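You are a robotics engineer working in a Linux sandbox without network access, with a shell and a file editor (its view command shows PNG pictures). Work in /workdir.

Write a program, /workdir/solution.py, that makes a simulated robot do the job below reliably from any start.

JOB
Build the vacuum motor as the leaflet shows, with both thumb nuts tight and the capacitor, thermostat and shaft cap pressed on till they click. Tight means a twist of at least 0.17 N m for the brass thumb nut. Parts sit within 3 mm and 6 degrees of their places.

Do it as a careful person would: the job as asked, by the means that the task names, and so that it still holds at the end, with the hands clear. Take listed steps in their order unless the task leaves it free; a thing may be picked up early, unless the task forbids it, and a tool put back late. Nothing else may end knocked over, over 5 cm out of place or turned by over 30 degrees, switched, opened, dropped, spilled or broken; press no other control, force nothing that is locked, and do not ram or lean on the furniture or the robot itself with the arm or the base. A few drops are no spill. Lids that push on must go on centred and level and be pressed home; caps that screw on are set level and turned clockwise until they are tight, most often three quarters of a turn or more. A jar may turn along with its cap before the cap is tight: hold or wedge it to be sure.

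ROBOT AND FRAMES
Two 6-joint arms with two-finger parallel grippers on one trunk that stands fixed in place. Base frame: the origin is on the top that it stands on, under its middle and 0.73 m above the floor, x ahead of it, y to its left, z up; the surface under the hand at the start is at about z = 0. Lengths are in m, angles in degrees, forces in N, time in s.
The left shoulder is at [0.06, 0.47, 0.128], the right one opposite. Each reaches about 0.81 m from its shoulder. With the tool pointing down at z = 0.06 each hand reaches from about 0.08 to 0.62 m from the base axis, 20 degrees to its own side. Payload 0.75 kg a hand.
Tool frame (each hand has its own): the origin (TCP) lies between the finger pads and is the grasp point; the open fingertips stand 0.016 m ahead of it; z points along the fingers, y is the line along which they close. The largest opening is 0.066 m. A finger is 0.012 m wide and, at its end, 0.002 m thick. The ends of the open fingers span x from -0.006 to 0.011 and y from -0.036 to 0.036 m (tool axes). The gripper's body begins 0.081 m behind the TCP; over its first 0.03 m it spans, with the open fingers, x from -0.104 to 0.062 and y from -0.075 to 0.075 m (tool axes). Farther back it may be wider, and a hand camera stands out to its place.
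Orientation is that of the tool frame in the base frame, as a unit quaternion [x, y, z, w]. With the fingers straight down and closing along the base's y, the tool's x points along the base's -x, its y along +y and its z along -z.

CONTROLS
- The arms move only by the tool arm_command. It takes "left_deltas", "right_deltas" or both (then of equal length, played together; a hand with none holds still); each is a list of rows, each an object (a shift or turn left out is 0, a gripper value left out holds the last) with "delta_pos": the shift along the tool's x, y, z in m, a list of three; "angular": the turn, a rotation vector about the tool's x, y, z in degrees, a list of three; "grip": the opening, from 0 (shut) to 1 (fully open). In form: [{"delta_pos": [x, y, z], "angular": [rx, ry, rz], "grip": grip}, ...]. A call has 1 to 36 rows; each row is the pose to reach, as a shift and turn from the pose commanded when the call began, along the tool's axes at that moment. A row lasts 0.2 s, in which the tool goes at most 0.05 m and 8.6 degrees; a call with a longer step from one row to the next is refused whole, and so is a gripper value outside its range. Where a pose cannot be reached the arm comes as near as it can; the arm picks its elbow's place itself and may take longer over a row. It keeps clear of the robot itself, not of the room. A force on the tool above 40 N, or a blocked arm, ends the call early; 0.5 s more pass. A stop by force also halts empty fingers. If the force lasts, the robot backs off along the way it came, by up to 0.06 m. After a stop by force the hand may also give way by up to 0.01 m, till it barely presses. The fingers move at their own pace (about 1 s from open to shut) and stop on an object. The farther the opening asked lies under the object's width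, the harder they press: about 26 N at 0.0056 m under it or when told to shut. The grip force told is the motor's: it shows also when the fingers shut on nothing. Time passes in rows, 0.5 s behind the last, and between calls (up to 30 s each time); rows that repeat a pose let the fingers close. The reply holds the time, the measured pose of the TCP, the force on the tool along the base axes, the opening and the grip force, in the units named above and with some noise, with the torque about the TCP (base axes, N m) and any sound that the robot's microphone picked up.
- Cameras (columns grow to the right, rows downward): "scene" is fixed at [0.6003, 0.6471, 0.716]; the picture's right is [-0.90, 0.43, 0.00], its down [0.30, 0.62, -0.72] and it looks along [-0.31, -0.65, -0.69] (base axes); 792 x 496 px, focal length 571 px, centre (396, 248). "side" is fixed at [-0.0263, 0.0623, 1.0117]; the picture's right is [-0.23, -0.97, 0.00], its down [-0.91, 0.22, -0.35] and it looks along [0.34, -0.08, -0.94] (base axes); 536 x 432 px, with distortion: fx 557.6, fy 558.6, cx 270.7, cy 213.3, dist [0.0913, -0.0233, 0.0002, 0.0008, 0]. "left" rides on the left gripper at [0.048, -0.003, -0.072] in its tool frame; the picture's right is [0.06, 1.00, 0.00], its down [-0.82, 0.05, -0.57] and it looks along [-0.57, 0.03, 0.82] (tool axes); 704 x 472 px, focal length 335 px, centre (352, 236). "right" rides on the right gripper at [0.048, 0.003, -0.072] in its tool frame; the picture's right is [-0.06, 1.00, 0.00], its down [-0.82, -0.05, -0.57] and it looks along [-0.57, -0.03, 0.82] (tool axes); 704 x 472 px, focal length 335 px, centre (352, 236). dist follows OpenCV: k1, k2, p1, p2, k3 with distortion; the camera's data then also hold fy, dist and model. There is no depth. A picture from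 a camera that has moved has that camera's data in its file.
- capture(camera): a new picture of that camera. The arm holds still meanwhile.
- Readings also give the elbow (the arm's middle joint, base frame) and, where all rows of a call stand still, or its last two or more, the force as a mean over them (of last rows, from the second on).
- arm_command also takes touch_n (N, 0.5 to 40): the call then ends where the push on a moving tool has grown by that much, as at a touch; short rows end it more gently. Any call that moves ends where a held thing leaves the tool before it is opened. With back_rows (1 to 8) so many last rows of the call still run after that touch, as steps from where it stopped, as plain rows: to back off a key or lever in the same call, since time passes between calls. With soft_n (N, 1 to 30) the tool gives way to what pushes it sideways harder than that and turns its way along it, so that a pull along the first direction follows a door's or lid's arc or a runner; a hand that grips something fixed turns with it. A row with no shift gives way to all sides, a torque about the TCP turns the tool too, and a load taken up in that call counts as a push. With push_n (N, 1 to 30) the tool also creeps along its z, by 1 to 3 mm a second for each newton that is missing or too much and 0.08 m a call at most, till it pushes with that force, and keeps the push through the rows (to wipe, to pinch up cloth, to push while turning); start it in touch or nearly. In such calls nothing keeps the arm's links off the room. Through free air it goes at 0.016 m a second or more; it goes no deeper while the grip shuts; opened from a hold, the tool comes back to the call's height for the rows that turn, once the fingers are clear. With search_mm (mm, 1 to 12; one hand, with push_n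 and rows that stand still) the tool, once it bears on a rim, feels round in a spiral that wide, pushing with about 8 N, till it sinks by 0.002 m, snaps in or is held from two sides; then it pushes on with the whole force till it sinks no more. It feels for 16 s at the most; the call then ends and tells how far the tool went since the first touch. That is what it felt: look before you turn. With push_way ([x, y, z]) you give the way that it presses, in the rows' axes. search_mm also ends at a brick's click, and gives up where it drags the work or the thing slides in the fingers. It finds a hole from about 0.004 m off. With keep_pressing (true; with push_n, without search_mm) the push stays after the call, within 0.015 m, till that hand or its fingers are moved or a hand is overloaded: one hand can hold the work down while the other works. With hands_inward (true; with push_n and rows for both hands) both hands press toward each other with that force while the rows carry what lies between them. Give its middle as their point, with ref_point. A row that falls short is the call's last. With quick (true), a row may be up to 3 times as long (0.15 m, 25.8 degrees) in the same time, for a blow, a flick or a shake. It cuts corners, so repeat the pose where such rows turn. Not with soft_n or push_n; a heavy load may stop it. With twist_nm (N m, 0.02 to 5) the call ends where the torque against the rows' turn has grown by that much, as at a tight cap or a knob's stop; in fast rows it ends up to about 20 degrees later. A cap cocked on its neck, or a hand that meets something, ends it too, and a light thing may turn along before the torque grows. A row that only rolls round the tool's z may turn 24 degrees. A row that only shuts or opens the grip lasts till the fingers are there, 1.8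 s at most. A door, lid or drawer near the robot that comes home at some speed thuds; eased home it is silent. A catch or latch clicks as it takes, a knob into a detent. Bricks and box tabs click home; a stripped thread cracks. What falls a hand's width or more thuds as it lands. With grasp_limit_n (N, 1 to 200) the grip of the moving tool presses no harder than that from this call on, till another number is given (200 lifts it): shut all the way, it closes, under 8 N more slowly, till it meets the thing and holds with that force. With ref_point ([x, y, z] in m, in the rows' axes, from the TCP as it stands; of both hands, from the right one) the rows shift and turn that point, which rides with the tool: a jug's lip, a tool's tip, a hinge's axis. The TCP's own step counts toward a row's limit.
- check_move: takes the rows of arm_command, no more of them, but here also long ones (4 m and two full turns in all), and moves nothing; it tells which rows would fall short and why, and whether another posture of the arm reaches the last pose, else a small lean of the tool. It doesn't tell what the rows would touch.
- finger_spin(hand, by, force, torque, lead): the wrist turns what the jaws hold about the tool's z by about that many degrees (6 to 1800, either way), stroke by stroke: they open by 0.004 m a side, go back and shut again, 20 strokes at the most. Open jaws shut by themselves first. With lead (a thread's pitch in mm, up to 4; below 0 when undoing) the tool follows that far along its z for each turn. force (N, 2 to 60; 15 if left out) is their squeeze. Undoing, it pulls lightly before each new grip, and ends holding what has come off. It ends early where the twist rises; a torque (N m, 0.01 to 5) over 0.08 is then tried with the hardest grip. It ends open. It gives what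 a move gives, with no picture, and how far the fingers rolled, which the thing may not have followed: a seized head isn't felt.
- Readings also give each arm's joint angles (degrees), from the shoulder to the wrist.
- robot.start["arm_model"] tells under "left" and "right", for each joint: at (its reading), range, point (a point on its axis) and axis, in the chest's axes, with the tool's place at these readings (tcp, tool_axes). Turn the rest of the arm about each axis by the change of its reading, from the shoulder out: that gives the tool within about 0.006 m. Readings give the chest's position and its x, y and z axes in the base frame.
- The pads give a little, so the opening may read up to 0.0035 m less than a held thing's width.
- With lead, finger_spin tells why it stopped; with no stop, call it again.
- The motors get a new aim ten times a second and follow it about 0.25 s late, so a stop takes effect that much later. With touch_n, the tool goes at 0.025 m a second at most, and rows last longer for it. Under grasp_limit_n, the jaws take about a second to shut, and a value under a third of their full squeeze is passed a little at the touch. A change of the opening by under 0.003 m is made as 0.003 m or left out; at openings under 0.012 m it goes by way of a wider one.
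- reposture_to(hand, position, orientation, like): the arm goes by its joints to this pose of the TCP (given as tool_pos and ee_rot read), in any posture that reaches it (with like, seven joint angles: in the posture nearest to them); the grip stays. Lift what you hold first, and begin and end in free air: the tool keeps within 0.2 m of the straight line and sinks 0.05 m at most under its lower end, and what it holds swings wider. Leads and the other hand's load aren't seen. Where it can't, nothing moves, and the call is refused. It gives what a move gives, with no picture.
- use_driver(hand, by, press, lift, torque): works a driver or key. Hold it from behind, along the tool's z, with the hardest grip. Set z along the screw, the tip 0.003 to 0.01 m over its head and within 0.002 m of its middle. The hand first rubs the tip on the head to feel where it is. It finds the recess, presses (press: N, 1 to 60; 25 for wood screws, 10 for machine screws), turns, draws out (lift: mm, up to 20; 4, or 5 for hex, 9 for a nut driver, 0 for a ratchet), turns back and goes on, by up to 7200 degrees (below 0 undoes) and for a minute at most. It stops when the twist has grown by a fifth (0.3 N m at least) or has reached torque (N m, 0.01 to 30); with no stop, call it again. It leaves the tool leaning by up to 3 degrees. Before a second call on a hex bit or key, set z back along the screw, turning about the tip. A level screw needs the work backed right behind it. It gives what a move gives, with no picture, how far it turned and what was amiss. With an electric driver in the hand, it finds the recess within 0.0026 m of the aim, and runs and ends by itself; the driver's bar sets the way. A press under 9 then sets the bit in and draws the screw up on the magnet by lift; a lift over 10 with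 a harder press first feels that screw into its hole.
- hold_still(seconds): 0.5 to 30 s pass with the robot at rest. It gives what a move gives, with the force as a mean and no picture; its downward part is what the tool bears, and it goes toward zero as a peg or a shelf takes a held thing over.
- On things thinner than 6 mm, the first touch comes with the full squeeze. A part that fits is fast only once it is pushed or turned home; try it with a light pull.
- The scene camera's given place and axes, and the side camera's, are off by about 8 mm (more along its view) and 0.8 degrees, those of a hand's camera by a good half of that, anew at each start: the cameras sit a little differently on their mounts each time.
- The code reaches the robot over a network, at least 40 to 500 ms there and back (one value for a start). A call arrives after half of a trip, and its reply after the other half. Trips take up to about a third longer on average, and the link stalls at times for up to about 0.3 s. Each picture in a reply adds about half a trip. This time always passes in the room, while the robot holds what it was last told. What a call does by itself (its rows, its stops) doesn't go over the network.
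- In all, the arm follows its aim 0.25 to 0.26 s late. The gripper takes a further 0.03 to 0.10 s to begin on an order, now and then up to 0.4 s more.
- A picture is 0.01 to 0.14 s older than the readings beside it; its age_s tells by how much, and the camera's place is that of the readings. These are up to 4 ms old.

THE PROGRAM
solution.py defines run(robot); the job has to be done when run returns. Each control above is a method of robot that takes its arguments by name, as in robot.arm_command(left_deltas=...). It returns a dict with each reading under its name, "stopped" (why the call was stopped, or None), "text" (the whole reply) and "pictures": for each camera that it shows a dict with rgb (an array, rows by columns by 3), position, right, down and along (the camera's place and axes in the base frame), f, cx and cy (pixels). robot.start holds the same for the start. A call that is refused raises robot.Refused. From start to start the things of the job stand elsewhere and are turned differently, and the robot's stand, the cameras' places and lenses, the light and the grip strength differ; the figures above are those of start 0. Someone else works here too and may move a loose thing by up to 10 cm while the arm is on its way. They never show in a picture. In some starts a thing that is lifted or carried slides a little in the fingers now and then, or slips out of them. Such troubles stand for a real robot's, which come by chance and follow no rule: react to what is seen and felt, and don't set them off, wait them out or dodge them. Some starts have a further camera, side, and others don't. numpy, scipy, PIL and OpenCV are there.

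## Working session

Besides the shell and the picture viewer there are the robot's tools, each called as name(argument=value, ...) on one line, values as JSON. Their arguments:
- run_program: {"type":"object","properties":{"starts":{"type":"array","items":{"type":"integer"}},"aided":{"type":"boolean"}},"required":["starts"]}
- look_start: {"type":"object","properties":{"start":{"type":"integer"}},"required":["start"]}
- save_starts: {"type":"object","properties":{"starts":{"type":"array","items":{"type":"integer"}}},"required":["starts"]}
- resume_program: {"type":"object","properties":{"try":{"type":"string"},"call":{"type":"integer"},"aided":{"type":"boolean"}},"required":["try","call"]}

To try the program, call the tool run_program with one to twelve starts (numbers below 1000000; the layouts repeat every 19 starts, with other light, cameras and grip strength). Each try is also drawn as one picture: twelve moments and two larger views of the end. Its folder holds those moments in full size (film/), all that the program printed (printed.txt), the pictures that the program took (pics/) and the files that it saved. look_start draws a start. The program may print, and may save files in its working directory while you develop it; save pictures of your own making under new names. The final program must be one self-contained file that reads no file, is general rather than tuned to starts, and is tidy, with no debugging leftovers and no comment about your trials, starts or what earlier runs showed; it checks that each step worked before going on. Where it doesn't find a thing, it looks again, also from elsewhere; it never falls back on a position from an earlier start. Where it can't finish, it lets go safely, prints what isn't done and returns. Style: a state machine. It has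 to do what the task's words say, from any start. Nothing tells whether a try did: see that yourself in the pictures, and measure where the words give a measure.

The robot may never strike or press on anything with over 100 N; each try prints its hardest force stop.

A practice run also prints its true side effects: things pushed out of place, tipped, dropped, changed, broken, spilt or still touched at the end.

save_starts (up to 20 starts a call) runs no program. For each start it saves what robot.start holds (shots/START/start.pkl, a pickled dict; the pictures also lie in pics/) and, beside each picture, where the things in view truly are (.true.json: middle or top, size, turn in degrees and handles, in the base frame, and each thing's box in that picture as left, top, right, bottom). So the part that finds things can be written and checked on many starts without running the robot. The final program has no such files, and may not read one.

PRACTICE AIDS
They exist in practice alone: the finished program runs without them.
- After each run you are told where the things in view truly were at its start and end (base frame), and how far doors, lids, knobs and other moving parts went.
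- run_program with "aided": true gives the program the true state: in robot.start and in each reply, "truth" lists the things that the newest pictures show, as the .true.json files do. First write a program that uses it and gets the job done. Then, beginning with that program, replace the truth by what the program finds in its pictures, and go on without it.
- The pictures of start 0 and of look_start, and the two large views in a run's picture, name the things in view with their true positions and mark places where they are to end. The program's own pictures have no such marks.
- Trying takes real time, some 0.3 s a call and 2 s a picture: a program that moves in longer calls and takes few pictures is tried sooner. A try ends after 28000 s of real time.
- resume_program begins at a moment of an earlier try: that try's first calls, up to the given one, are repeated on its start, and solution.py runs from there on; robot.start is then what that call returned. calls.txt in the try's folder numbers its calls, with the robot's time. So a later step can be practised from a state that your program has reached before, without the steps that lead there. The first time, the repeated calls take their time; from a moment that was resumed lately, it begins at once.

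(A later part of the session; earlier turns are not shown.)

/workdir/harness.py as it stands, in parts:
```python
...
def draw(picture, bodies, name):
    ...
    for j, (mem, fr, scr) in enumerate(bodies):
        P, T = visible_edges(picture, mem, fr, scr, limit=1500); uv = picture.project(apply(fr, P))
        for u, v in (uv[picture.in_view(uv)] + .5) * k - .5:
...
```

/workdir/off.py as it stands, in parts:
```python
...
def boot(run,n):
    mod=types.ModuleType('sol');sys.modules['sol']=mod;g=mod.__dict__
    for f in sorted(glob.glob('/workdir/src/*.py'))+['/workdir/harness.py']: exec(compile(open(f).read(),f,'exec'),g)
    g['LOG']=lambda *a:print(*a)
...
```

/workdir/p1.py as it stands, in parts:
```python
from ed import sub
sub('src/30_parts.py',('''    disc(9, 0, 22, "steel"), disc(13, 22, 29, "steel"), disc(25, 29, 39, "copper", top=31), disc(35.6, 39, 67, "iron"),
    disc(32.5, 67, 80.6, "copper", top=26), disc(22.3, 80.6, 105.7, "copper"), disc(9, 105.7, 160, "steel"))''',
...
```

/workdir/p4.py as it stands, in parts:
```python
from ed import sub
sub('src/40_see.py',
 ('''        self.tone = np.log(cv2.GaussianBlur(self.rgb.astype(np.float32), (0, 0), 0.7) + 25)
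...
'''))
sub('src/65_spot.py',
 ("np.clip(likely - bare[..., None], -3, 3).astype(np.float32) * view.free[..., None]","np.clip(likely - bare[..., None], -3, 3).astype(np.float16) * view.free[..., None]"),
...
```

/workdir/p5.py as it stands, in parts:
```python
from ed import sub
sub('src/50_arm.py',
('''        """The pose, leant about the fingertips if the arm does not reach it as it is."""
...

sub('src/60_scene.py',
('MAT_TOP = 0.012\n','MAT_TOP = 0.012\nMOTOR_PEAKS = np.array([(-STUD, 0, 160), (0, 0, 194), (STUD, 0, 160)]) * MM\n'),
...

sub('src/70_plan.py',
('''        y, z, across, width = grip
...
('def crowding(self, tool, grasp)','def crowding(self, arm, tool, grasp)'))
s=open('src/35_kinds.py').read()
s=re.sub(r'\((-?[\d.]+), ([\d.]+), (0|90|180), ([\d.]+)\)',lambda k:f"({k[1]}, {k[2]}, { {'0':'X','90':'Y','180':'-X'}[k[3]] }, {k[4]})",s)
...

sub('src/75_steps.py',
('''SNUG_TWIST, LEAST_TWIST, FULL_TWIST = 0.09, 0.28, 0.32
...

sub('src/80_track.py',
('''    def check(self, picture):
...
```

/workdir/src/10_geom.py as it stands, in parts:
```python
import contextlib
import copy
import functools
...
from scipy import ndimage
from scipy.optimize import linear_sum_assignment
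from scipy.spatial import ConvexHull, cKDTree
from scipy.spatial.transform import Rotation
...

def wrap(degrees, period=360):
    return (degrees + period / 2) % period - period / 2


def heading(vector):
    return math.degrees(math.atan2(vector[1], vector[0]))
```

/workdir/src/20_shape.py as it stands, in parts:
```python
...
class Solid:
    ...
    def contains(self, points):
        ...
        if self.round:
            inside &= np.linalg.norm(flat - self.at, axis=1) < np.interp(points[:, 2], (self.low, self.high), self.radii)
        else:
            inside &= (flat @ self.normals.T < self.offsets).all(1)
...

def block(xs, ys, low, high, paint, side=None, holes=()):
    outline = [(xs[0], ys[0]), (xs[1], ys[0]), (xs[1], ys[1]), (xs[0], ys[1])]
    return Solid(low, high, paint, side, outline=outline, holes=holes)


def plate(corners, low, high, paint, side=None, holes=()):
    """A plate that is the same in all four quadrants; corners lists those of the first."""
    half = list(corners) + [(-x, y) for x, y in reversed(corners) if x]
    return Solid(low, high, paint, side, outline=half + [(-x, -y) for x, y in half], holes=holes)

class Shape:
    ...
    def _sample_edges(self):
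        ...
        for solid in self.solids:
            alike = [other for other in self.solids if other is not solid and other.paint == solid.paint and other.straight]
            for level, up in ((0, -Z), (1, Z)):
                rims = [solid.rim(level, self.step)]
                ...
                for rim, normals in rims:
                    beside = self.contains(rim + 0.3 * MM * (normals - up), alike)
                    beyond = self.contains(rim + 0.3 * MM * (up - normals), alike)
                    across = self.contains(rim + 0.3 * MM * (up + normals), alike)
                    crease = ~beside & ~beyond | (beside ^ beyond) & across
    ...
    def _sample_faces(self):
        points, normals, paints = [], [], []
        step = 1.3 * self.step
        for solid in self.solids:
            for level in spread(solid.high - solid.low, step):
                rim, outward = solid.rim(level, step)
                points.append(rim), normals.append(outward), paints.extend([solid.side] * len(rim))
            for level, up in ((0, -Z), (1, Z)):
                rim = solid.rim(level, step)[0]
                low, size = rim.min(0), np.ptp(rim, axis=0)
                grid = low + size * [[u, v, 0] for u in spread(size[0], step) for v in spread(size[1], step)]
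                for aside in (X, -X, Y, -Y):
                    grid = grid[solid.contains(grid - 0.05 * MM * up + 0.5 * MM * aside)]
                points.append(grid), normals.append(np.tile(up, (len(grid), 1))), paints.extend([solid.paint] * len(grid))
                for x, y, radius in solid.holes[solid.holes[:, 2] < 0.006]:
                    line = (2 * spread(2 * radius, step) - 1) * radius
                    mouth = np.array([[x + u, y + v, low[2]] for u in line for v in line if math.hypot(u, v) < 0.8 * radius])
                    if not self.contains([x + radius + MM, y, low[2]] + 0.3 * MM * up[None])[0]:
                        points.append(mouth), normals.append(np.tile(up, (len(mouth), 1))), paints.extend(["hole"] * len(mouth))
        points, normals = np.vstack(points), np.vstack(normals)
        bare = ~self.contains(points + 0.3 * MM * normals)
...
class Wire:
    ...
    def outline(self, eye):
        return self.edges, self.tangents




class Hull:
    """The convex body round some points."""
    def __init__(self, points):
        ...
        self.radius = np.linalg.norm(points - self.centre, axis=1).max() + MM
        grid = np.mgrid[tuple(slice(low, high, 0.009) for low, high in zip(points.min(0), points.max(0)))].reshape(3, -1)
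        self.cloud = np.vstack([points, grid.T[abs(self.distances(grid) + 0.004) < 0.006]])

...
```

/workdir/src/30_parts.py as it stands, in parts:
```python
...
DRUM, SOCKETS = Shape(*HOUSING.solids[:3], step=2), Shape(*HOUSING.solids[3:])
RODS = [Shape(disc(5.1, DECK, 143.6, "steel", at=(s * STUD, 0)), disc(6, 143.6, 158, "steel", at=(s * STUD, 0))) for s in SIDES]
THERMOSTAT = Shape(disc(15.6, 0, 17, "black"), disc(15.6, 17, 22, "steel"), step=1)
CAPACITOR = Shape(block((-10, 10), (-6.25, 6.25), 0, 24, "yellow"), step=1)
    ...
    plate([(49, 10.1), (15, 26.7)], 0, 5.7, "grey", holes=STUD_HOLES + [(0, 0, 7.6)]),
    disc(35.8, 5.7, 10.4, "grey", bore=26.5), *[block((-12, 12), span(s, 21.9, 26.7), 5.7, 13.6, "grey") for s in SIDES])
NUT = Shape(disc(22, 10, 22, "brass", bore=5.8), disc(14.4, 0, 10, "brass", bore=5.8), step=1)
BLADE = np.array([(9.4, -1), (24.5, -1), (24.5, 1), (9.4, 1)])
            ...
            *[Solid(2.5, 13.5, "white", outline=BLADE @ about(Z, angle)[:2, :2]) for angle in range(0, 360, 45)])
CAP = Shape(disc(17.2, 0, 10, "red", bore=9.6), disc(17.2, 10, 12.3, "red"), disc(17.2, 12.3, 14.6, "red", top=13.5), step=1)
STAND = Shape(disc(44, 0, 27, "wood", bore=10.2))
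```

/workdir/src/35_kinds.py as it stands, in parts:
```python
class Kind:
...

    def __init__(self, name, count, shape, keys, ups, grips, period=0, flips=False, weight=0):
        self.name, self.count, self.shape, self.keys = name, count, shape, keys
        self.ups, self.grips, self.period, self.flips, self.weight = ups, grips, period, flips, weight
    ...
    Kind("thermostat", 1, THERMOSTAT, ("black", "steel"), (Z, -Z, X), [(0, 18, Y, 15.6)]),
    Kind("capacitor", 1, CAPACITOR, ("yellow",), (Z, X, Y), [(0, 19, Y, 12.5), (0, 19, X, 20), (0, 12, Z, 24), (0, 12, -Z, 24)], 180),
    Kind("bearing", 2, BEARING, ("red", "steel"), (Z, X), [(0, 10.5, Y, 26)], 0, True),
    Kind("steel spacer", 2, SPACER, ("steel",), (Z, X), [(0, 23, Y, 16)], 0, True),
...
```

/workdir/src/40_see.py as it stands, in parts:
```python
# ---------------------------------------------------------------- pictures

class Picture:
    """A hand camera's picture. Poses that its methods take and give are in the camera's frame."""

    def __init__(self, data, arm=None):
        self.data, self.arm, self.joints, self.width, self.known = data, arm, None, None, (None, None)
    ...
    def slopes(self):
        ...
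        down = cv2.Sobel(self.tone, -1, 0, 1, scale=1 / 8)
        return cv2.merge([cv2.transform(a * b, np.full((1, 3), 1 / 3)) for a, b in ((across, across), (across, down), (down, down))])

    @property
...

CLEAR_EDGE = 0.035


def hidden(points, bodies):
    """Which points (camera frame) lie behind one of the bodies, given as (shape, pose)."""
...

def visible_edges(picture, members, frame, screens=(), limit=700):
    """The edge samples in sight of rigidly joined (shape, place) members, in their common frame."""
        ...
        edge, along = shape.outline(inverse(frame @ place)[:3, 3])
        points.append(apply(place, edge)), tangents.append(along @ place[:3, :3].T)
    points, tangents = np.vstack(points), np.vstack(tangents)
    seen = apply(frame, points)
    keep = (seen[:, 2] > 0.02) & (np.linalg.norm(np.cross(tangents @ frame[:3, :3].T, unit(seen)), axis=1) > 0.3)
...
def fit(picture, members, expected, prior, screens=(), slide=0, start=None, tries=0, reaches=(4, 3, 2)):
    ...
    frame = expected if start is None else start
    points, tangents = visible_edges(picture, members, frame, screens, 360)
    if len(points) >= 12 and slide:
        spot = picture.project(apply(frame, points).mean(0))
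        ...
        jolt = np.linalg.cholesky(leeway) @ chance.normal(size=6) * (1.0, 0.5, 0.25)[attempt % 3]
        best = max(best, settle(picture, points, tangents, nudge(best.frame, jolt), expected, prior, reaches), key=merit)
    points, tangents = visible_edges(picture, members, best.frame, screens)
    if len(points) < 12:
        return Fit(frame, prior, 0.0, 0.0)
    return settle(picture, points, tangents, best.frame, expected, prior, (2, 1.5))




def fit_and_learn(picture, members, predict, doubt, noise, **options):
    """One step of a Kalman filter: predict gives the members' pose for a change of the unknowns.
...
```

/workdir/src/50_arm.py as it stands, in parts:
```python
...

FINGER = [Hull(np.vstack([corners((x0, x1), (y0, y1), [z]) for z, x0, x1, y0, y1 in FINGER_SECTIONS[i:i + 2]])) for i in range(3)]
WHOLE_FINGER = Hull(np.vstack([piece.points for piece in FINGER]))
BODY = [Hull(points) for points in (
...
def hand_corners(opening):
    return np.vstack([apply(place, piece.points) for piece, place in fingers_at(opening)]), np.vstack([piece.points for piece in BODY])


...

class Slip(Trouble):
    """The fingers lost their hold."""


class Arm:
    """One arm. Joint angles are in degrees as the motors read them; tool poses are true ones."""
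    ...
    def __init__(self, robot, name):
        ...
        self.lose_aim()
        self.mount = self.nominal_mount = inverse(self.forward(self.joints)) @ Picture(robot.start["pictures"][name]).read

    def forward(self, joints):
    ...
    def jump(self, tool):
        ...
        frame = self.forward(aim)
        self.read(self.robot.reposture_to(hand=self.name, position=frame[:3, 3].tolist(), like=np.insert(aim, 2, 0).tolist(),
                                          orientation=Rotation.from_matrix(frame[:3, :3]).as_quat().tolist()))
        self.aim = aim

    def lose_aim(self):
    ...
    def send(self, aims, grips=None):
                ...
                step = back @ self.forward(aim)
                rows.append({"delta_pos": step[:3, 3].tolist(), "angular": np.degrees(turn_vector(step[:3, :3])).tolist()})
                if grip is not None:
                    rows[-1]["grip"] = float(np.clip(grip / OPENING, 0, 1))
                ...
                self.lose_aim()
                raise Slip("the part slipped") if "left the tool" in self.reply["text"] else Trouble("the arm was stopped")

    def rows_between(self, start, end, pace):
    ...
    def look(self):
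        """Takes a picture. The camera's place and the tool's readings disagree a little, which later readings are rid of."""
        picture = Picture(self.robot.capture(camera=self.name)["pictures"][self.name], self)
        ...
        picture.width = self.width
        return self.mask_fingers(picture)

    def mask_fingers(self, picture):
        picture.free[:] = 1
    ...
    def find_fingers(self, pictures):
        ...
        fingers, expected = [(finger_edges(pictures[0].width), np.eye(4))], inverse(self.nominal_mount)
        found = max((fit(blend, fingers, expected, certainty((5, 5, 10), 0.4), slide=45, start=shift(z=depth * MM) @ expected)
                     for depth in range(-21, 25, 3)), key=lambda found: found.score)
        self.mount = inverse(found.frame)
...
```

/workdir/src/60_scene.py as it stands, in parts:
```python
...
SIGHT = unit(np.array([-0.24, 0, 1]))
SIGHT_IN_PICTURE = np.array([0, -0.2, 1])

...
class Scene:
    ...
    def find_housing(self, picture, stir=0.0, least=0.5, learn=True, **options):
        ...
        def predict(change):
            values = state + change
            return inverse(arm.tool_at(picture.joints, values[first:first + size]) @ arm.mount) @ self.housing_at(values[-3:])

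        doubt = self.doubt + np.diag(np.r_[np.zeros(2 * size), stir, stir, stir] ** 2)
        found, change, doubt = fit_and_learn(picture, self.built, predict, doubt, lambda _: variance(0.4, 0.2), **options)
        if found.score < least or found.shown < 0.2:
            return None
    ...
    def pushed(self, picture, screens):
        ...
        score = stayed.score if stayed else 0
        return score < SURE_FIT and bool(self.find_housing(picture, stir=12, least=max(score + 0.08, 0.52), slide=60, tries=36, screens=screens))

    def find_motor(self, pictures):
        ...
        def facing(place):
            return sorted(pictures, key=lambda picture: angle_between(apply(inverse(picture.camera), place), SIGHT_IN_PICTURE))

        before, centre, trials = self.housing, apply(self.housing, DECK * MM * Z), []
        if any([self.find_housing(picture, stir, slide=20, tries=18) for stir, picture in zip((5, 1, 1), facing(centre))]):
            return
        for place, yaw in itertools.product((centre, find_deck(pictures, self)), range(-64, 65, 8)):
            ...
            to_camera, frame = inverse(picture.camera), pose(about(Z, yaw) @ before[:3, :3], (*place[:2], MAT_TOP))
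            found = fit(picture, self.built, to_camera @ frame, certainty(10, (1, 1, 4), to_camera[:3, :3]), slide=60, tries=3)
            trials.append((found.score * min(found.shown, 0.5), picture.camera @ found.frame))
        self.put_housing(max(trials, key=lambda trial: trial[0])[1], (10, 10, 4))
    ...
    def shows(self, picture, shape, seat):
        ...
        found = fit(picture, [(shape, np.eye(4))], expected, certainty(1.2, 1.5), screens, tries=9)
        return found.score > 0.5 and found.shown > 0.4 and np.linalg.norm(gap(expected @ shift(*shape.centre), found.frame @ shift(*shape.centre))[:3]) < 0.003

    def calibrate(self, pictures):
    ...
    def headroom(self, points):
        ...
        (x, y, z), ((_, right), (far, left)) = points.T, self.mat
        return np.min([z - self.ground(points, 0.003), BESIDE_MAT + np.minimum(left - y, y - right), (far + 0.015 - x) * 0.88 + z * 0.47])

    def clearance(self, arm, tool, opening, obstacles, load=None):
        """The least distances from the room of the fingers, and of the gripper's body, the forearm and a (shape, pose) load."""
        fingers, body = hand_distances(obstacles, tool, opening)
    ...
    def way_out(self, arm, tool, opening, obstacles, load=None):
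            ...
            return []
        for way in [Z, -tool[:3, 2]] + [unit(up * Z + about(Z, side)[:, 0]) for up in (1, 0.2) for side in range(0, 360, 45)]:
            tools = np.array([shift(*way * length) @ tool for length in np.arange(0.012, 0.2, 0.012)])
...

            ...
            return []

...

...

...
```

```bash
cd /workdir && cat > tidy1.py <<'EOF'
from ed import sub

sub('src/10_geom.py',
('import contextlib\n', '''"""Builds the vacuum motor in the leaflet's order, with two arms and the cameras on their hands.

Every part is modelled as a few painted solids. The parts are found on the bench by their paint and outline, and the
errors of the arms are learnt from views of the housing. For each step the program plans an arm and a grasp (with a
regrasp on the bench where none suits both ends), takes the part, guides it in under both hands' cameras, presses or
screws it home, and looks whether it sits in its place. Job, at the end of the file, is the state machine.
"""

import contextlib
'''),
('from scipy.optimize import linear_sum_assignment\n', ''),
('''def wrap(degrees, period=360):
    return (degrees + period / 2) % period - period / 2


''', ''))

sub('src/20_shape.py',
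('''            inside &= np.linalg.norm(flat - self.at, axis=1) < np.interp(points[:, 2], (self.low, self.high), self.radii)
''', '''            radii = np.interp(points[:, 2], (self.low, self.high), self.radii)
            inside &= np.linalg.norm(flat - self.at, axis=1) < radii
'''),
('''def block(xs, ys, low, high, paint, side=None, holes=()):
    outline = [(xs[0], ys[0]), (xs[1], ys[0]), (xs[1], ys[1]), (xs[0], ys[1])]
    return Solid(low, high, paint, side, outline=outline, holes=holes)
''', '''def block(xs, ys, low, high, paint):
    return Solid(low, high, paint, outline=[(xs[0], ys[0]), (xs[1], ys[0]), (xs[1], ys[1]), (xs[0], ys[1])])
'''),
('def plate(corners, low, high, paint, side=None, holes=()):', 'def plate(corners, low, high, paint, holes):'),
('return Solid(low, high, paint, side, outline=half + [(-x, -y) for x, y in half], holes=holes)',
 'return Solid(low, high, paint, outline=half + [(-x, -y) for x, y in half], holes=holes)'),
('''            alike = [other for other in self.solids if other is not solid and other.paint == solid.paint and other.straight]
''', '''            kin = [each for each in self.solids if each is not solid and each.paint == solid.paint and each.straight]
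'''),
('(normals - up), alike)', '(normals - up), kin)'), ('(up - normals), alike)', '(up - normals), kin)'), ('(up + normals), alike)', '(up + normals), kin)'),
('''        step = 1.3 * self.step
        for solid in self.solids:
            for level in spread(solid.high - solid.low, step):
                rim, outward = solid.rim(level, step)
                points.append(rim), normals.append(outward), paints.extend([solid.side] * len(rim))
''', '''        step = 1.3 * self.step

        def add(samples, outward, paint):
            points.append(samples)
            normals.append(np.broadcast_to(outward, samples.shape))
            paints.extend([paint] * len(samples))

        for solid in self.solids:
            for level in spread(solid.high - solid.low, step):
                add(*solid.rim(level, step), solid.side)
'''),
('''                points.append(grid), normals.append(np.tile(up, (len(grid), 1))), paints.extend([solid.paint] * len(grid))
''', '''                add(grid, up, solid.paint)
'''),
('''                    mouth = np.array([[x + u, y + v, low[2]] for u in line for v in line if math.hypot(u, v) < 0.8 * radius])
''', '''                    mouth = [[x + u, y + v, low[2]] for u in line for v in line if math.hypot(u, v) < 0.8 * radius]
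'''),
('''                        points.append(mouth), normals.append(np.tile(up, (len(mouth), 1))), paints.extend(["hole"] * len(mouth))
''', '''                        add(np.array(mouth), up, "hole")
'''),
('''        return self.edges, self.tangents




class Hull''', '''        return self.edges, self.tangents


class Hull'''),
('''        grid = np.mgrid[tuple(slice(low, high, 0.009) for low, high in zip(points.min(0), points.max(0)))].reshape(3, -1)
''', '''        box = tuple(slice(low, high, 0.009) for low, high in zip(points.min(0), points.max(0)))
        grid = np.mgrid[box].reshape(3, -1)
'''))

sub('src/30_parts.py',
('''disc(6, 143.6, 158, "steel", at=(s * STUD, 0))) for s in SIDES]''', '''disc(6, 143.6, 158, "steel", at=(s * STUD, 0)))
        for s in SIDES]'''),
('''    disc(35.8, 5.7, 10.4, "grey", bore=26.5), *[block''', '''    disc(35.8, 5.7, 10.4, "grey", bore=26.5),
    *[block'''),
('''disc(17.2, 10, 12.3, "red"), disc(17.2, 12.3''', '''disc(17.2, 10, 12.3, "red"),
            disc(17.2, 12.3'''))

import re
s = open('src/35_kinds.py').read()
s = re.sub(r'(Kind\("[a-z ]+"), \d, ', r'\1, ', s)
open('src/35_kinds.py', 'w').write(s)
sub('src/35_kinds.py',
('def __init__(self, name, count, shape,', 'def __init__(self, name, shape,'),
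('self.name, self.count, self.shape, self.keys = name, count, shape, keys', 'self.name, self.shape, self.keys = name, shape, keys'),
('''(Z, X, Y), [(0, 19, Y, 12.5)''', '''(Z, X, Y),
         [(0, 19, Y, 12.5)'''))

sub('src/40_see.py',
('''# ---------------------------------------------------------------- pictures

''', '''# ---------------------------------------------------------------- pictures

CLEAR_EDGE = 0.035


'''),
('''CLEAR_EDGE = 0.035


def hidden''', 'def hidden'),
('''        return cv2.merge([cv2.transform(a * b, np.full((1, 3), 1 / 3)) for a, b in ((across, across), (across, down), (down, down))])
''', '''        products = across * across, across * down, down * down
        return cv2.merge([cv2.transform(product, np.full((1, 3), 1 / 3)) for product in products])
'''),
('def visible_edges(picture, members,', 'def visible_edges(members,'),
('''        points.append(apply(place, edge)), tangents.append(along @ place[:3, :3].T)
''', '''        points.append(apply(place, edge))
        tangents.append(along @ place[:3, :3].T)
'''),
('''start
    points, tangents = visible_edges(picture, members, frame''', '''start
    points, tangents = visible_edges(members, frame'''),
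('''@ frame
        points, tangents = visible_edges(picture, members, frame''', '''@ frame
        points, tangents = visible_edges(members, frame'''),
('visible_edges(picture, members, best.frame', 'visible_edges(members, best.frame'),
('''        best = max(best, settle(picture, points, tangents, nudge(best.frame, jolt), expected, prior, reaches), key=merit)
''', '''        jolted = settle(picture, points, tangents, nudge(best.frame, jolt), expected, prior, reaches)
        best = max(best, jolted, key=merit)
'''),
('''(2, 1.5))




def fit_and_learn''', '''(2, 1.5))


def fit_and_learn'''))
sub('harness.py', ('visible_edges(picture, mem', 'visible_edges(mem'))

sub('src/50_arm.py',
('''FINGER_SECTIONS[i:i + 2]])) for i in range(3)]''', '''FINGER_SECTIONS[i:i + 2]]))
          for i in range(3)]'''),
('''    return np.vstack([apply(place, piece.points) for piece, place in fingers_at(opening)]), np.vstack([piece.points for piece in BODY])
''', '''    fingers = [apply(place, piece.points) for piece, place in fingers_at(opening)]
    return np.vstack(fingers), np.vstack([piece.points for piece in BODY])
'''),
('''        self.mount = self.nominal_mount = inverse(self.forward(self.joints)) @ Picture(robot.start["pictures"][name]).read
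''', '''        camera = Picture(robot.start["pictures"][name]).read
        self.mount = self.nominal_mount = inverse(self.forward(self.joints)) @ camera
'''),
('''        self.read(self.robot.reposture_to(hand=self.name, position=frame[:3, 3].tolist(), like=np.insert(aim, 2, 0).tolist(),
                                          orientation=Rotation.from_matrix(frame[:3, :3]).as_quat().tolist()))
''', '''        self.read(self.robot.reposture_to(
            hand=self.name, position=frame[:3, 3].tolist(), like=np.insert(aim, 2, 0).tolist(),
            orientation=Rotation.from_matrix(frame[:3, :3]).as_quat().tolist()))
'''),
('''                rows.append({"delta_pos": step[:3, 3].tolist(), "angular": np.degrees(turn_vector(step[:3, :3])).tolist()})
''', '''                angular = np.degrees(turn_vector(step[:3, :3]))
                rows.append({"delta_pos": step[:3, 3].tolist(), "angular": angular.tolist()})
'''),
('''                raise Slip("the part slipped") if "left the tool" in self.reply["text"] else Trouble("the arm was stopped")
''', '''                raise Trouble("the part slipped" if "left the tool" in self.reply["text"] else "the arm was stopped")
'''),
('''class Slip(Trouble):
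    """The fingers lost their hold."""


''', ''),
('''"""Takes a picture. The camera's place and the tool's readings disagree a little, which later readings are rid of."""''',
 '''"""Takes a picture, and learns by how much the tool's readings disagree with the camera's place."""'''),
('''        found = max((fit(blend, fingers, expected, certainty((5, 5, 10), 0.4), slide=45, start=shift(z=depth * MM) @ expected)
''', '''        prior = certainty((5, 5, 10), 0.4)
        found = max((fit(blend, fingers, expected, prior, slide=45, start=shift(z=depth * MM) @ expected)
'''),
('''            self.mask_fingers(picture)
        return found.score
''', '''            self.mask_fingers(picture)
'''))
EOF
grep -n "Slip\|find_fingers" src/*.py harness.py exp.py fake.py off.py; cat harness.py | head -90
```

```text
src/50_arm.py:66:class Slip(Trouble):
src/50_arm.py:220:                raise Slip("the part slipped") if "left the tool" in self.reply["text"] else Trouble("the arm was stopped")
src/50_arm.py:308:    def find_fingers(self, pictures):
src/90_job.py:156:            arm.find_fingers(pictures)


# ======== DEV HARNESS
import pickle, io, os, time, traceback, json
np.set_printoptions(precision=1, suppress=True, linewidth=200)
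class Proxy:
    def __init__(s, r, n=0): s._r, s.n, s.t, s.start, s.Refused = r, n, 0, r.start, r.Refused
    def __getattr__(s, k):
        f = getattr(s._r, k)
        def call(**kw):
            s.n += 1; out = f(**kw); s.t = out.get('t', s.t); s.last = out
            odd = [l for l in out['text'].split('\n') if not re.match(r't:|left_|right_|chest |(left|right) joints allow|hardest press|stops so far', l)]
            if k != 'capture' and (out.get('stopped') or odd): LOG('  !', k, out.get('stopped'), odd)
            return out
        return call
def _shared():
    d = {}
    for k, v in list(globals().items()):
        if isinstance(v, (Shape, Hull)) or (isinstance(v, type) and k[0].isupper() and v.__module__ == Job.__module__): d['g:' + k] = v
    for i, v in enumerate(RODS): d[f'r:{i}'] = v
    for k, v in KINDS.items(): d['k:' + k] = v
    for i, v in enumerate(STEPS): d[f's:{i}'] = v
    return d
def _new(cls): return cls.__new__(cls)
def snapshot(obj, path):
    ids = {id(v): k for k, v in _shared().items()}; ids[id(_new)] = 'new'
    class P(pickle.Pickler):
        def persistent_id(s, o):
            if isinstance(o, Proxy): return 'robot'
            if isinstance(o, Picture): return 'none'
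            return ids.get(id(o))
        def reducer_override(s, o):
            if id(type(o)) in ids and not isinstance(o, BaseException):
                st = dict(o.__dict__)
                if isinstance(o, Job): st['pictures'] = []
                if isinstance(o, Site): st.update(strains=None, choices=None, stances={}, obstacles=None, screens=())
                if isinstance(o, Arm): st['reply'] = {k: v for k, v in st['reply'].items() if k != 'pictures'}
                return _new, (type(o),), st
            return NotImplemented
    with open(path, 'wb') as f: P(f).dump(obj)
def unsnap(path, robot):
    d = {**_shared(), 'robot': robot, 'none': None, 'new': _new}
    class U(pickle.Unpickler):
        def persistent_load(s, k): return d[k]
    return U(open(path, 'rb')).load()
_log = []
def LOG(*a):
    with open('log.txt', 'a') as f: print(ROBOT.n, f'{ROBOT.t:.0f}s', *a, file=f)
def mm(v): return np.round(np.asarray(v) * 1e3, 1)
def show_pose(F): return f'{mm(F[:3,3])} {np.round(np.degrees(turn_vector(F[:3,:3])),1)}'
def draw(picture, bodies, name):
    k = 2; im = cv2.resize(picture.rgb, None, fx=k, fy=k, interpolation=cv2.INTER_CUBIC)
    for j, (mem, fr, scr) in enumerate(bodies):
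        P, T = visible_edges(picture, mem, fr, scr, limit=1500); uv = picture.project(apply(fr, P))
        for u, v in (uv[picture.in_view(uv)] + .5) * k - .5:
            cv2.circle(im, (int(round(u * 16)), int(round(v * 16))), 11, [(255, 0, 255), (0, 255, 255)][j % 2], -1, cv2.LINE_AA, 4)
    os.makedirs('dbg', exist_ok=True); cv2.imwrite(f'dbg/{name}.jpg', im[..., ::-1])
_fal = fit_and_learn; _drawn = [None, []]
def fit_and_learn(picture, members, predict, doubt, noise, **o):
    out = _fal(picture, members, predict, doubt, noise, **o)
    if len(doubt) < 30:
        if _drawn[0] is not picture: _drawn[:] = picture, []
        _drawn[1].append((members, out[0].frame, o.get('screens', ())))
        draw(picture, _drawn[1], f'{ROBOT.n:04d}_{picture.arm.name}')
        LOG(f'    fit {picture.arm.name[0]} n{len(members)} {out[0].score:.2f} shown {out[0].shown:.2f} d', mm(gap(predict(np.zeros(len(doubt))), out[0].frame)[:3]))
    return out
_exam = Job.examine
def examine(job, last):
    o = _exam(job, last); draw(o.view, [([(o.kind.shape, np.eye(4))], inverse(o.view.camera) @ o.frame, ())], f'{ROBOT.n:04d}_{o.view.arm.name}')
    LOG(f'    seen {o.kind.name} q{o.quality:.2f} lead {o.lead:.2f} n{len(job.pictures)} at', mm(o.centre), 'moved', mm(o.centre - job.thing.centre), f'{o.kind.difference(o.frame, job.thing.frame):.0f}deg tilt {angle_between(o.frame[:3,2],Z):.0f}', f'mark {o.mark:.2f}' if o.mark else ''); return o
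Job.examine = examine
def wrap_state(name):
    f = getattr(Job, name)
    def g(self):
        os.makedirs('snap', exist_ok=True); snapshot((self, name), f'snap/{ROBOT.n}.pkl') if not os.path.exists(f'snap/{ROBOT.n}.pkl') else None
        if STOP(self, name) or time.time() > LIMIT[0] or LIMIT[1] > 12: LOG('ABORT'); raise KeyboardInterrupt
        try: out = f(self)
        except (Trouble, ROBOT.Refused) as t: LIMIT[1] += 1; LOG('  TROUBLE', t); print('TROUBLE', ROBOT.n, self.todo[0].kind.name if self.todo else '', name, t); raise
        if name in ('screw', 'tighten'):
            a = self.carry.arm; w = inverse(self.carry.goal) @ a.wrist_at(a.tool) @ shift(z=TIP[2]); LOG(f'   stroke sw{np.ptp(self.sweep):.0f} {self.turned:.0f} tips{mm(w[:3,3])} w{a.width*1e3:.1f} tw', *TW); TW.clear()
        if name == 'plan' and self.move: mv = self.move; LOG('  move', mv.arm.name, 'lean', mv.grasp.lean, mm(mv.grasp.width), f'cost {mv.cost:.1f}', 'goal' if mv.target is self.goal else mm(mv.end[:3, 3]))
        return out
    g.__name__ = name; setattr(Job, name, g)
_glide, _press, _watch = Arm.glide, Arm.press, Job.watch
def state_of(a):
    r = a.reply; c = JOB.carry
    return (f"off {show_pose(c.offset)} " if c and c.members and c.arm is a else '') + f"F{r[a.name+'_contact_force']} M{r[a.name+'_moment']} w{a.width*1e3:.1f} {r['stopped'] or ''} {a.sounds or ''}"
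def glide(a, goal, **o):
    out = _glide(a, goal, **o); g = gap(goal @ shift(*TIP), a.tool @ shift(*TIP))
```

```bash
cd /workdir && cat > tidy2.py <<'EOF'
from ed import sub

sub('src/60_scene.py',
('''            return inverse(arm.tool_at(picture.joints, values[first:first + size]) @ arm.mount) @ self.housing_at(values[-3:])
''', '''            camera = arm.tool_at(picture.joints, values[first:first + size]) @ arm.mount
            return inverse(camera) @ self.housing_at(values[-3:])
'''),
('''        found, change, doubt = fit_and_learn(picture, self.built, predict, doubt, lambda _: variance(0.4, 0.2), **options)
''', '''        noise = variance(0.4, 0.2)
        found, change, doubt = fit_and_learn(picture, self.built, predict, doubt, lambda _: noise, **options)
'''),
('''        return score < SURE_FIT and bool(self.find_housing(picture, stir=12, least=max(score + 0.08, 0.52), slide=60, tries=36, screens=screens))
''', '''        if score >= SURE_FIT:
            return False
        least = max(score + 0.08, 0.52)
        return bool(self.find_housing(picture, stir=12, least=least, slide=60, tries=36, screens=screens))
'''),
('''            return sorted(pictures, key=lambda picture: angle_between(apply(inverse(picture.camera), place), SIGHT_IN_PICTURE))
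''', '''            return sorted(pictures, key=lambda each: angle_between(apply(inverse(each.camera), place), BEST_SIGHT))
'''),
('SIGHT_IN_PICTURE = ', 'BEST_SIGHT = '),
('''        if any([self.find_housing(picture, stir, slide=20, tries=18) for stir, picture in zip((5, 1, 1), facing(centre))]):
''', '''        if any([self.find_housing(each, stir, slide=20, tries=18) for stir, each in zip((5, 1, 1), facing(centre))]):
'''),
('''            found = fit(picture, self.built, to_camera @ frame, certainty(10, (1, 1, 4), to_camera[:3, :3]), slide=60, tries=3)
''', '''            prior = certainty(10, (1, 1, 4), to_camera[:3, :3])
            found = fit(picture, self.built, to_camera @ frame, prior, slide=60, tries=3)
'''),
('''        return found.score > 0.5 and found.shown > 0.4 and np.linalg.norm(gap(expected @ shift(*shape.centre), found.frame @ shift(*shape.centre))[:3]) < 0.003
''', '''        miss = np.linalg.norm(apply(found.frame, shape.centre) - apply(expected, shape.centre))
        return found.score > 0.5 and found.shown > 0.4 and miss < 0.003
'''),
('''        return np.min([z - self.ground(points, 0.003), BESIDE_MAT + np.minimum(left - y, y - right), (far + 0.015 - x) * 0.88 + z * 0.47])
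''', '''        above, within = z - self.ground(points, 0.003), BESIDE_MAT + np.minimum(left - y, y - right)
        return np.min([above, within, (far + 0.015 - x) * 0.88 + z * 0.47])
'''),
('''"""The least distances from the room of the fingers, and of the gripper's body, the forearm and a (shape, pose) load."""''',
 '''"""How near the room comes to the fingers, and to the gripper's body, the forearm or a (shape, pose) load."""'''),
('''        for way in [Z, -tool[:3, 2]] + [unit(up * Z + about(Z, side)[:, 0]) for up in (1, 0.2) for side in range(0, 360, 45)]:
''', '''        slanting = [unit(up * Z + about(Z, side)[:, 0]) for up in (1, 0.2) for side in range(0, 360, 45)]
        for way in [Z, -tool[:3, 2]] + slanting:
'''),
('''        out, into = (self.way_out(arm, tool, width, obstacles, load) or [] for tool, width in ((arm.tool, arm.width), (goal, opening)))
        into = into[::-1] + [arm.joints_for(goal)]
''', '''        out = self.way_out(arm, arm.tool, arm.width, obstacles, load) or []
        into = (self.way_out(arm, goal, opening, obstacles, load) or [])[::-1] + [arm.joints_for(goal)]
'''),
('''"""Ways to begin a path: up by a height and, with a load, from there on with the fingers turned to point down."""''',
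 '''"""Ways to begin a path: up by a height and, with a load, from there on with the fingers pointing down."""'''),
('''                higher, upright = (arm.joints_for(pose(lean @ tool[:3, :3], place)) for lean in (np.eye(3), swing(tool[:3, 2], -Z)))
''', '''                higher = arm.joints_for(pose(tool[:3, :3], place))
                upright = arm.joints_for(pose(swing(tool[:3, 2], -Z) @ tool[:3, :3], place))
'''),
('''                    return [[joints, higher]] + [[joints, higher, upright]] * bool(load and arm.spare(upright) > -2 and tool[2, 2] > -0.9)
''', '''                    if load and arm.spare(upright) > -2 and tool[2, 2] > -0.9:
                        return [[joints, higher], [joints, higher, upright]]
                    return [[joints, higher]]
'''),
('''            """Ways to join a path's ends: directly, by way of a high posture or, with a load, with the fingers on a straight line."""
            tools = arm.tool_at(np.linspace(a, b, 8))
            tools[:, :3, 3] = np.linspace(tools[0, :3, 3], tools[-1, :3, 3], 8)
            line = arm.joints_for(tools) if load else None
            return [[], hubs] + ([list(line[1:-1])] if load and arm.spare(line).min() > -2 and abs(np.diff(line, axis=0)).max() < 60 else [])
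''', '''            """Ways to join a path's ends: directly, by way of a high posture or, with a load, on a straight line."""
            if load:
                tools = arm.tool_at(np.linspace(a, b, 8))
                tools[:, :3, 3] = np.linspace(tools[0, :3, 3], tools[-1, :3, 3], 8)
                line = arm.joints_for(tools)
                if arm.spare(line).min() > -2 and abs(np.diff(line, axis=0)).max() < 60:
                    return [[], hubs, list(line[1:-1])]
            return [[], hubs]
'''),
('''"""The length of a path; with a load, which might slip, the parts that are high or near the bench's rim count more."""''',
 '''"""The length of a path; with a load, the stretches that are high or near the bench's rim count more."""'''),
('''for each in raised(joints, height)] for joints in (start, end))
        plain = sorted((up + middle + down[::-1] for up in ups for down in downs for middle in middles(up[-1], down[-1])), key=toll)
''', '''for each in raised(joints, height)]
                      for joints in (start, end))
        plain = [up + middle + down[::-1] for up in ups for down in downs for middle in middles(up[-1], down[-1])]
        plain.sort(key=toll)
'''),
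('''        joints = branch[-1] + (aim - branch[-1]) * min(1, chance.choice((3, 12)) / np.linalg.norm((aim - branch[-1]) * weights))
''', '''        way = aim - branch[-1]
        joints = branch[-1] + way * min(1, chance.choice((3, 12)) / np.linalg.norm(way * weights))
'''))

sub('src/65_spot.py',
('''    likely = [np.log(0.25 + sum(mix[0] * np.exp(-0.5 * (((colours - mix[1:4]) / mix[4:]) ** 2).sum(1)) / (15.7 * np.prod(mix[4:]))
                                for mix in mixes), dtype=np.float32) for mixes in PAINTS.values()]
''', '''
    def density(mix):
        return mix[0] * np.exp(-0.5 * (((colours - mix[1:4]) / mix[4:]) ** 2).sum(1)) / (15.7 * np.prod(mix[4:]))

    likely = [np.log(0.25 + sum(map(density, mixes)), dtype=np.float32) for mixes in PAINTS.values()]
'''),
('''    ground = np.digitize(np.min([x - scene.mat[0, 0], y - scene.mat[0, 1], scene.mat[1, 0] - x, scene.mat[1, 1] - y], 0), (-0.009, 0.009))
''', '''    inside = np.min([x - scene.mat[0, 0], y - scene.mat[0, 1], scene.mat[1, 0] - x, scene.mat[1, 1] - y], 0)
    ground = np.digitize(inside, (-0.009, 0.009))
    colour = (rgb.astype(np.uint8) >> 2) @ np.array([4096, 64, 1], np.int32)
'''),
('''ground * 64 ** 3 + (rgb.astype(np.uint8) >> 2) @ np.array([4096, 64, 1], np.int32), -1)''', '''ground * 64 ** 3 + colour, -1)'''),
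('''    return (ODDS[view.rows[rows.clip(0, height - 1), columns.clip(0, width - 1)], paints] * inside) @ areas / (40 * areas.sum())
''', '''    odds = ODDS[view.rows[rows.clip(0, height - 1), columns.clip(0, width - 1)], paints]
    return (odds * inside) @ areas / (40 * areas.sum())
'''),
('''    """A part as one picture shows it: quality tells how well colours and edges agree, lead how much better than in any other pose."""
''', '''    """A part as one picture shows it.

    quality tells how well colours and edges agree, lead how much better they do than in any other pose.
    """
'''),
('''        self.quality = paint_scores(view, samples, seen[None])[0] / 3 / max(found.shown, 0.6) + 2.5 * (found.score - 0.45)
''', '''        colours = paint_scores(view, samples, seen[None])[0]
        self.quality = colours / 3 / max(found.shown, 0.6) + 2.5 * (found.score - 0.45)
'''),
('''    rough = []
    for group''', '''    rough, reach = [], 0.25 * kind.shape.radius + 0.003
    for group'''),
('frame, 0.25 * kind.shape.radius + 0.003) for frame in group)', 'frame, reach) for frame in group)'),
('''    found = fit(view, [(shape, shift(*-shape.centre))], to_camera @ sighting.frame @ shift(*shape.centre), prior, slide=9, tries=9)
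''', '''    middle = to_camera @ sighting.frame @ shift(*shape.centre)
    found = fit(view, [(shape, shift(*-shape.centre))], middle, prior, slide=9, tries=9)
'''),
('''        patch = np.array([[(x, side * 6.25, middle + z) for x in np.linspace(-6, 6, 25)] for z in np.linspace(-3, 3, 13)]) * MM
        pixels = picture.project(apply(frame, patch))
''', '''        patch = [[(x, side * 6.25, middle + z) for x in np.linspace(-6, 6, 25)] for z in np.linspace(-3, 3, 13)]
        pixels = picture.project(apply(frame, np.array(patch) * MM))
'''),
('''    sightings = [sighting] + [look(sighting, view) for view in views if view is not sighting.view and share_in_view(view, sighting) > 0.8]
''', '''    others = [view for view in views if view is not sighting.view and share_in_view(view, sighting) > 0.8]
    sightings = [sighting] + [look(sighting, view) for view in others]
'''),
('''"""The loose parts that pictures show, at most as many as are in stock; or only what lies where a known thing lay."""''',
 '''"""The loose parts that pictures show, no more than are in stock; or only what lies where a known thing lay."""'''),
('''            if sighting.quality > 0.25 and sighting.shown > 0.55 and len(rivals) < 8 and not any(alike(sighting, other) for other in rivals):
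''', '''            clear = sighting.quality > 0.25 and sighting.shown > 0.55
            if clear and len(rivals) < 8 and not any(alike(sighting, other) for other in rivals):
'''),
('''        ranked = sorted((confirmed(each, scene, views, sharpened if known else resighted) for each in distinct), key=lambda each: -each.merit)
''', '''        ranked = [confirmed(each, scene, views, sharpened if known else resighted) for each in distinct]
        ranked.sort(key=lambda each: -each.merit)
'''))

sub('src/70_plan.py',
('''    """A place at which a part is taken or left, in any of some like poses: the hand must be free there and up to rise above it.

''', '''    """A place at which a part is taken or left, in any of some like poses.

    The hand must be free there and up to rise above it.
'''),
('''least=0.002, leans=(-58, 58), turning=False, screens=()):''', '''least=0.002, leans=(-58, 58),
                 turning=False, screens=()):'''),
('''            fingers, body = np.minimum((fingers, body), self.scene.clearance(arm, shift(z=height) @ tool, self.opening(grasp), self.obstacles))
''', '''            room = self.scene.clearance(arm, shift(z=height) @ tool, self.opening(grasp), self.obstacles)
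            fingers, body = np.minimum((fingers, body), room)
'''),
('''"""Settles the costs along the hopeful chain until it holds. Each move costs a toll, and more if its like has failed."""''',
 '''"""Settles the costs along the hopeful chain until it holds. A move costs a toll, more if its like has failed."""'''),
('''in source.scene.failed) for arm, grasp in source.choices]''', '''in source.scene.failed)
                for arm, grasp in source.choices]'''),
('''    room, elbowroom = (cKDTree(points[:, :2]).query(grid)[0] for points in (obstacles, obstacles[obstacles[:, 2] > 0.1]))
''', '''    room = cKDTree(obstacles[:, :2]).query(grid)[0]
    elbowroom = cKDTree(obstacles[obstacles[:, 2] > 0.1, :2]).query(grid)[0]
'''),
(''' + 0.2 * np.minimum(reach - 0.3, 0) + np.minimum(elbowroom - 0.1, 0) / 2
''', ''' + 0.2 * np.minimum(reach - 0.3, 0)
    worth += np.minimum(elbowroom - 0.1, 0) / 2
'''),
('''        stops = [site for spot in free_spots(scene, thing, obstacles) for site in rests(scene, thing.kind, spot, obstacles)]
''', '''        places = free_spots(scene, thing, obstacles)
        stops = [site for place in places for site in rests(scene, thing.kind, place, obstacles)]
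'''),
('''def rests(scene, kind, spot, obstacles):
    """The sites at which a part can be put down at a spot, upright or on its side."""
    shape, obstacles = kind.shape, round_about(obstacles, np.r_[spot, 0])
''', '''def rests(scene, kind, place, obstacles):
    """The sites at which a part can be put down at a place, upright or on its side."""
    shape, obstacles = kind.shape, round_about(obstacles, np.r_[place, 0])
'''),
('cloud += [*spot, scene.ground(spot) -', 'cloud += [*place, scene.ground(place) -'))

sub('src/75_steps.py',
('''        return Site(scene, self.kind, frames[frames[:, 2, 2] > 0], round_about(scene.obstacles([thing]), frames[0, :3, 3]),
                    self.gates[0][0] + HOVER, 0.007, 0.0005, self.leans, self.ending == "screw", scene.bodies())
''', '''        obstacles = round_about(scene.obstacles([thing]), frames[0, :3, 3])
        return Site(scene, self.kind, frames[frames[:, 2, 2] > 0], obstacles, rise=self.gates[0][0] + HOVER,
                    slack=0.007, least=0.0005, leans=self.leans, turning=self.ending == "screw", screens=scene.bodies())
'''),
('''leans=(0, 10)) for s, rod in zip(SIDES, RODS)],''', '''leans=(0, 10))
      for s, rod in zip(SIDES, RODS)],'''))

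sub('src/80_track.py',
('''"""Fits the "part", the "motor" or the "mate" in a picture and learns from that; returns the score, or 0 for a poor fit."""''',
 '''"""Fits the "part", the "motor" or the "mate" in a picture and learns from it; returns the score, 0 if poor."""'''),
('''        def predict(change, body=body):
            held, spot, eye, play = (nudge(*pair) for pair in zip((self.held, self.spot, self.eye, self.play), change.reshape(4, 6)))
            return inverse(tool @ self.arm.mount if own else eye) @ {"part": tool @ held, "motor": spot, "mate": spot @ play}[body]
''', '''        def changed(change):
            return map(nudge, (self.held, self.spot, self.eye, self.play), change.reshape(4, 6))

        def predict(change, body=body):
            held, spot, eye, play = changed(change)
            camera = tool @ self.arm.mount if own else eye
            return inverse(camera) @ {"part": tool @ held, "motor": spot, "mate": spot @ play}[body]
'''),
('''        self.held, self.spot, self.eye, self.play = (
            nudge(*pair) for pair in zip((self.held, self.spot, self.eye, self.play), change.reshape(4, 6)))
''', '''        self.held, self.spot, self.eye, self.play = changed(change)
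'''),
('''        return other

''', '''        return other

    def adopt(self, guess):
        vars(self).update(vars(guess))

'''),
('''                    best, self.__dict__ = score, vars(slid)
''', '''                    best = score
                    self.adopt(slid)
'''),
('''                    scores, self.__dict__ = others, vars(lost)
''', '''                    scores = others
                    self.adopt(lost)
'''),
('''"""The scores of the motor and, in the other hand's picture, the part. spread is how unsure that camera's place is."""''',
 '''"""The scores of the motor and, in the other hand's picture, the part; that hand may be off by spread mm."""'''),
('''"""Learns from a picture of either hand, seeking farther if things are not where expected; returns whether it showed the motor."""''',
 '''"""Learns from either hand's picture, seeking farther where things have moved; tells if it shows the motor."""'''),
('''"""The tool pose that brings the part to a pose; a round part leaves the hand turned as it is, or as a grasp has it."""''',
 '''"""The tool pose that brings the part to a pose; for a round part, turned as it is or as a grasp has it."""'''),
('''"""The tool pose with the fingertips at the goal and the wrist's axis upright, or as nearly so as the arm reaches."""''',
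 '''"""The tool pose with the fingertips at the goal and the wrist's axis as upright as the arm's reach allows."""'''),
('''        return self.arm.within_reach(pose(axes, self.goal[:3, 3] - axes[:, 2] * TIP[2]) @ inverse(wrist) @ self.arm.tool)
''', '''        upright = pose(axes, self.goal[:3, 3] - axes[:, 2] * TIP[2])
        return self.arm.within_reach(upright @ inverse(wrist) @ self.arm.tool)
'''),
('''"""Lowers the part to a height above the goal, with a little more push if it lags; returns whether it got there."""''',
 '''"""Lowers the part to a height above the goal, with a little push if it lags; returns whether it got there."""'''),
('''        return max(step.gates[0][0] + HOVER + step.place[2, 3] - self.place[2, 3] - self.offset[2, 3], 0) if self.members else 0
''', '''        rise = step.gates[0][0] + HOVER + step.place[2, 3] - self.place[2, 3] - self.offset[2, 3]
        return max(rise, 0) if self.members else 0
'''),
('''            options.append((2 * covered + likeness + 5 * distance + abs(aside) / 150 + abs(slant - 53) / 60 + max(abs(joints[0]) - 90, 0) / 30, tool))
''', '''            cost = 2 * covered + likeness + 5 * distance + abs(aside) / 150 + abs(slant - 53) / 60
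            options.append((cost + max(abs(joints[0]) - 90, 0) / 30, tool))
'''))

sub('src/90_job.py',
('''            if arm.reaches(tool) and min(self.scene.clearance(arm, tool, OPENING, obstacles)) > 0.02 and self.go(arm, tool):
''', '''            free = arm.reaches(tool) and min(self.scene.clearance(arm, tool, OPENING, obstacles)) > 0.02
            if free and self.go(arm, tool):
'''),
('''        pictures = [self.view(arm, [pose(tool_axes(lean, turned), aside + (x, arm.side * y, z + up)) for up in (0, 0.025, 0.05)])
                    for x, y, z, lean in SURVEY + FRINGE * (self.tours > 0)]
''', '''        pictures = []
        for x, y, z, lean in SURVEY + FRINGE * (self.tours > 0):
            tools = [pose(tool_axes(lean, turned), aside + (x, arm.side * y, z + up)) for up in (0, 0.025, 0.05)]
            pictures.append(self.view(arm, tools))
'''),
('''            found.mark = thing.mark * (thing.frame[:3, 2] @ found.frame[:3, 2]) + sum(print_on_top(each, scene, found) for each in pictures)
''', '''            known = thing.mark * (thing.frame[:3, 2] @ found.frame[:3, 2])
            found.mark = known + sum(print_on_top(each, scene, found) for each in pictures)
'''),
('''"""Looks at the held part and its goal with both hands; returns by how much that moved the one from the other."""''',
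 '''"""Looks at the held part and its goal with both hands; returns by how much that changed their offset."""'''),
('''        if self.released and sum(thing.kind is kind for thing in self.scene.things) < sum(step.kind is kind for step in self.todo):
''', '''        loose = sum(thing.kind is kind for thing in self.scene.things)
        if self.released and loose < sum(step.kind is kind for step in self.todo):
'''),
('''        near = self.view(arm, [viewpoint(arm, thing.centre, away + thing.kind.shape.radius, over[:3, :3]) for away in (0.15, 0.2)])
''', '''        tools = [viewpoint(arm, thing.centre, away + thing.kind.shape.radius, over[:3, :3]) for away in (0.15, 0.2)]
        near = self.view(arm, tools)
'''),
('''        while len(self.pictures) < 3 and (found.lead < 0.15 or not (self.pictures or alike(found, thing)) or not found.marked):
            if not self.side_view(arm, found, last):
''', '''        while len(self.pictures) < 3:
            sure = found.lead >= 0.15 and (self.pictures or alike(found, thing)) and found.marked
            if sure or not self.side_view(arm, found, last):
'''),
('''        obstacles = np.vstack([scene.obstacles(), arm.cloud(), arm.cloud(lowest), apply(carry.part, carry.kind.shape.cloud)])
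''', '''        load = apply(carry.part, carry.kind.shape.cloud)
        obstacles = np.vstack([scene.obstacles(), arm.cloud(), arm.cloud(lowest), load])
'''),
('''            if attempt == 4 or np.linalg.norm(miss[:2]) < 0.002 and abs(miss[2]) < 0.004 and np.linalg.norm(miss[3:]) < 0.03:
''', '''            centred = np.linalg.norm(miss[:2]) < 0.002 and abs(miss[2]) < 0.004 and np.linalg.norm(miss[3:]) < 0.03
            if centred or attempt == 4:
'''),
('''        views = lookout(scene, arm, apply(scene.housing @ self.seat, shape.cloud[::9]), scene.bodies(), scene.obstacles())
''', '''        target = apply(scene.housing @ self.seat, shape.cloud[::9])
        views = lookout(scene, arm, target, scene.bodies(), scene.obstacles())
'''),
('''            print(f"The motor is built; the thumb nuts took {' and '.join(f'{twist:.2f}' for twist in self.twists)} N m.")
''', '''            twists = " and ".join(f"{twist:.2f}" for twist in self.twists)
            print(f"The motor is built; the thumb nuts took {twists} N m.")
'''))

import glob
for p in sorted(glob.glob('src/*.py')):
    s = open(p).read().strip('\n') + '\n'
    if not p.endswith('10_geom.py'): s = '\n\n' + s
    open(p, 'w').write(s)
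EOF
python3 tidy1.py && python3 tidy2.py && ./build.sh && awk 'length>120 {print FILENAME":"FNR":"length": "$0}' src/*.py; python3 - <<'EOF'
import re
s=open('/workdir/solution.py').read()
print([s[:m.start()].count('\n') for m in re.finditer(r'\n{4,}',s)], [s[:m.start()].count('\n') for m in re.finditer(r' +\n',s)])
EOF
grep -n "^# ---" -B3 -A2 solution.py | grep -c . ; head -5 off.py; sed -n 1,40p off.py
```

```text
2539 solution.py
[] []
83
"offline: load src+harness, restore a snapshot"
from dev import *
import sys,types
def boot(run,n):
    mod=types.ModuleType('sol');sys.modules['sol']=mod;g=mod.__dict__
"offline: load src+harness, restore a snapshot"
from dev import *
import sys,types
def boot(run,n):
    mod=types.ModuleType('sol');sys.modules['sol']=mod;g=mod.__dict__
    for f in sorted(glob.glob('/workdir/src/*.py'))+['/workdir/harness.py']: exec(compile(open(f).read(),f,'exec'),g)
    g['LOG']=lambda *a:print(*a)
    g['ROBOT']=types.SimpleNamespace(n=0,t=0)
    d=sorted(glob.glob(f'/workdir/runs/{run}*'))[0]
    job,state=g['unsnap'](f'{d}/snap/{n}.pkl',None);g['JOB']=job
    vars(job).setdefault('twists',[])
    for a in job.arms: vars(a).setdefault('lag', np.zeros(6)); vars(a).setdefault('burden', 0); vars(a).setdefault('skew', np.zeros(6)); vars(a).setdefault('told', a.forward(a.joints))
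    return mod,job,d
def picture(m,job,d,name,width=None):
    f=glob.glob(f'{d}/pics/{name}*.png')[0][:-4];a=job.arms['right' in f.split('/')[-1]]
    p=m.Picture(load(f),a);p.joints=a.backward(p.read@m.inverse(a.nominal_mount));p.width=width or a.width
    return a.mask_fingers(p)
def picfile(d,n):
    "the picture of call n"
    caps=[int(l.split()[0]) for l in open(d+'/calls.txt') if 'capture' in l]
    fs=[f for f in sorted(glob.glob(d+'/pics/*.png'),key=lambda f:int(f.split('/')[-1].split('_')[0])) if not f.split('/')[-1].startswith('000_')]
    return dict(zip(caps[::-1],fs[::-1]))[n][:-4]
def pic(m,job,d,n,width=None):
    f=picfile(d,n);a=job.arms['right' in f.split('/')[-1]]
    p=m.Picture(load(f),a);p.joints=a.backward(p.read@m.inverse(a.nominal_mount));p.width=width or a.width
    return a.mask_fingers(p)
def all_pics(m,job,d,upto):
    out=[]
    for f in sorted(glob.glob(d+'/pics/*.png')):
        k=int(f.split('/')[-1].split('_')[0])
        if 0<k<=upto:
            a=job.arms['right' in f.split('/')[-1]];p=m.Picture(load(f[:-4]),a);p.joints=a.backward(p.read@m.inverse(a.nominal_mount));p.width=.066;out.append(a.mask_fingers(p))
    return out
```

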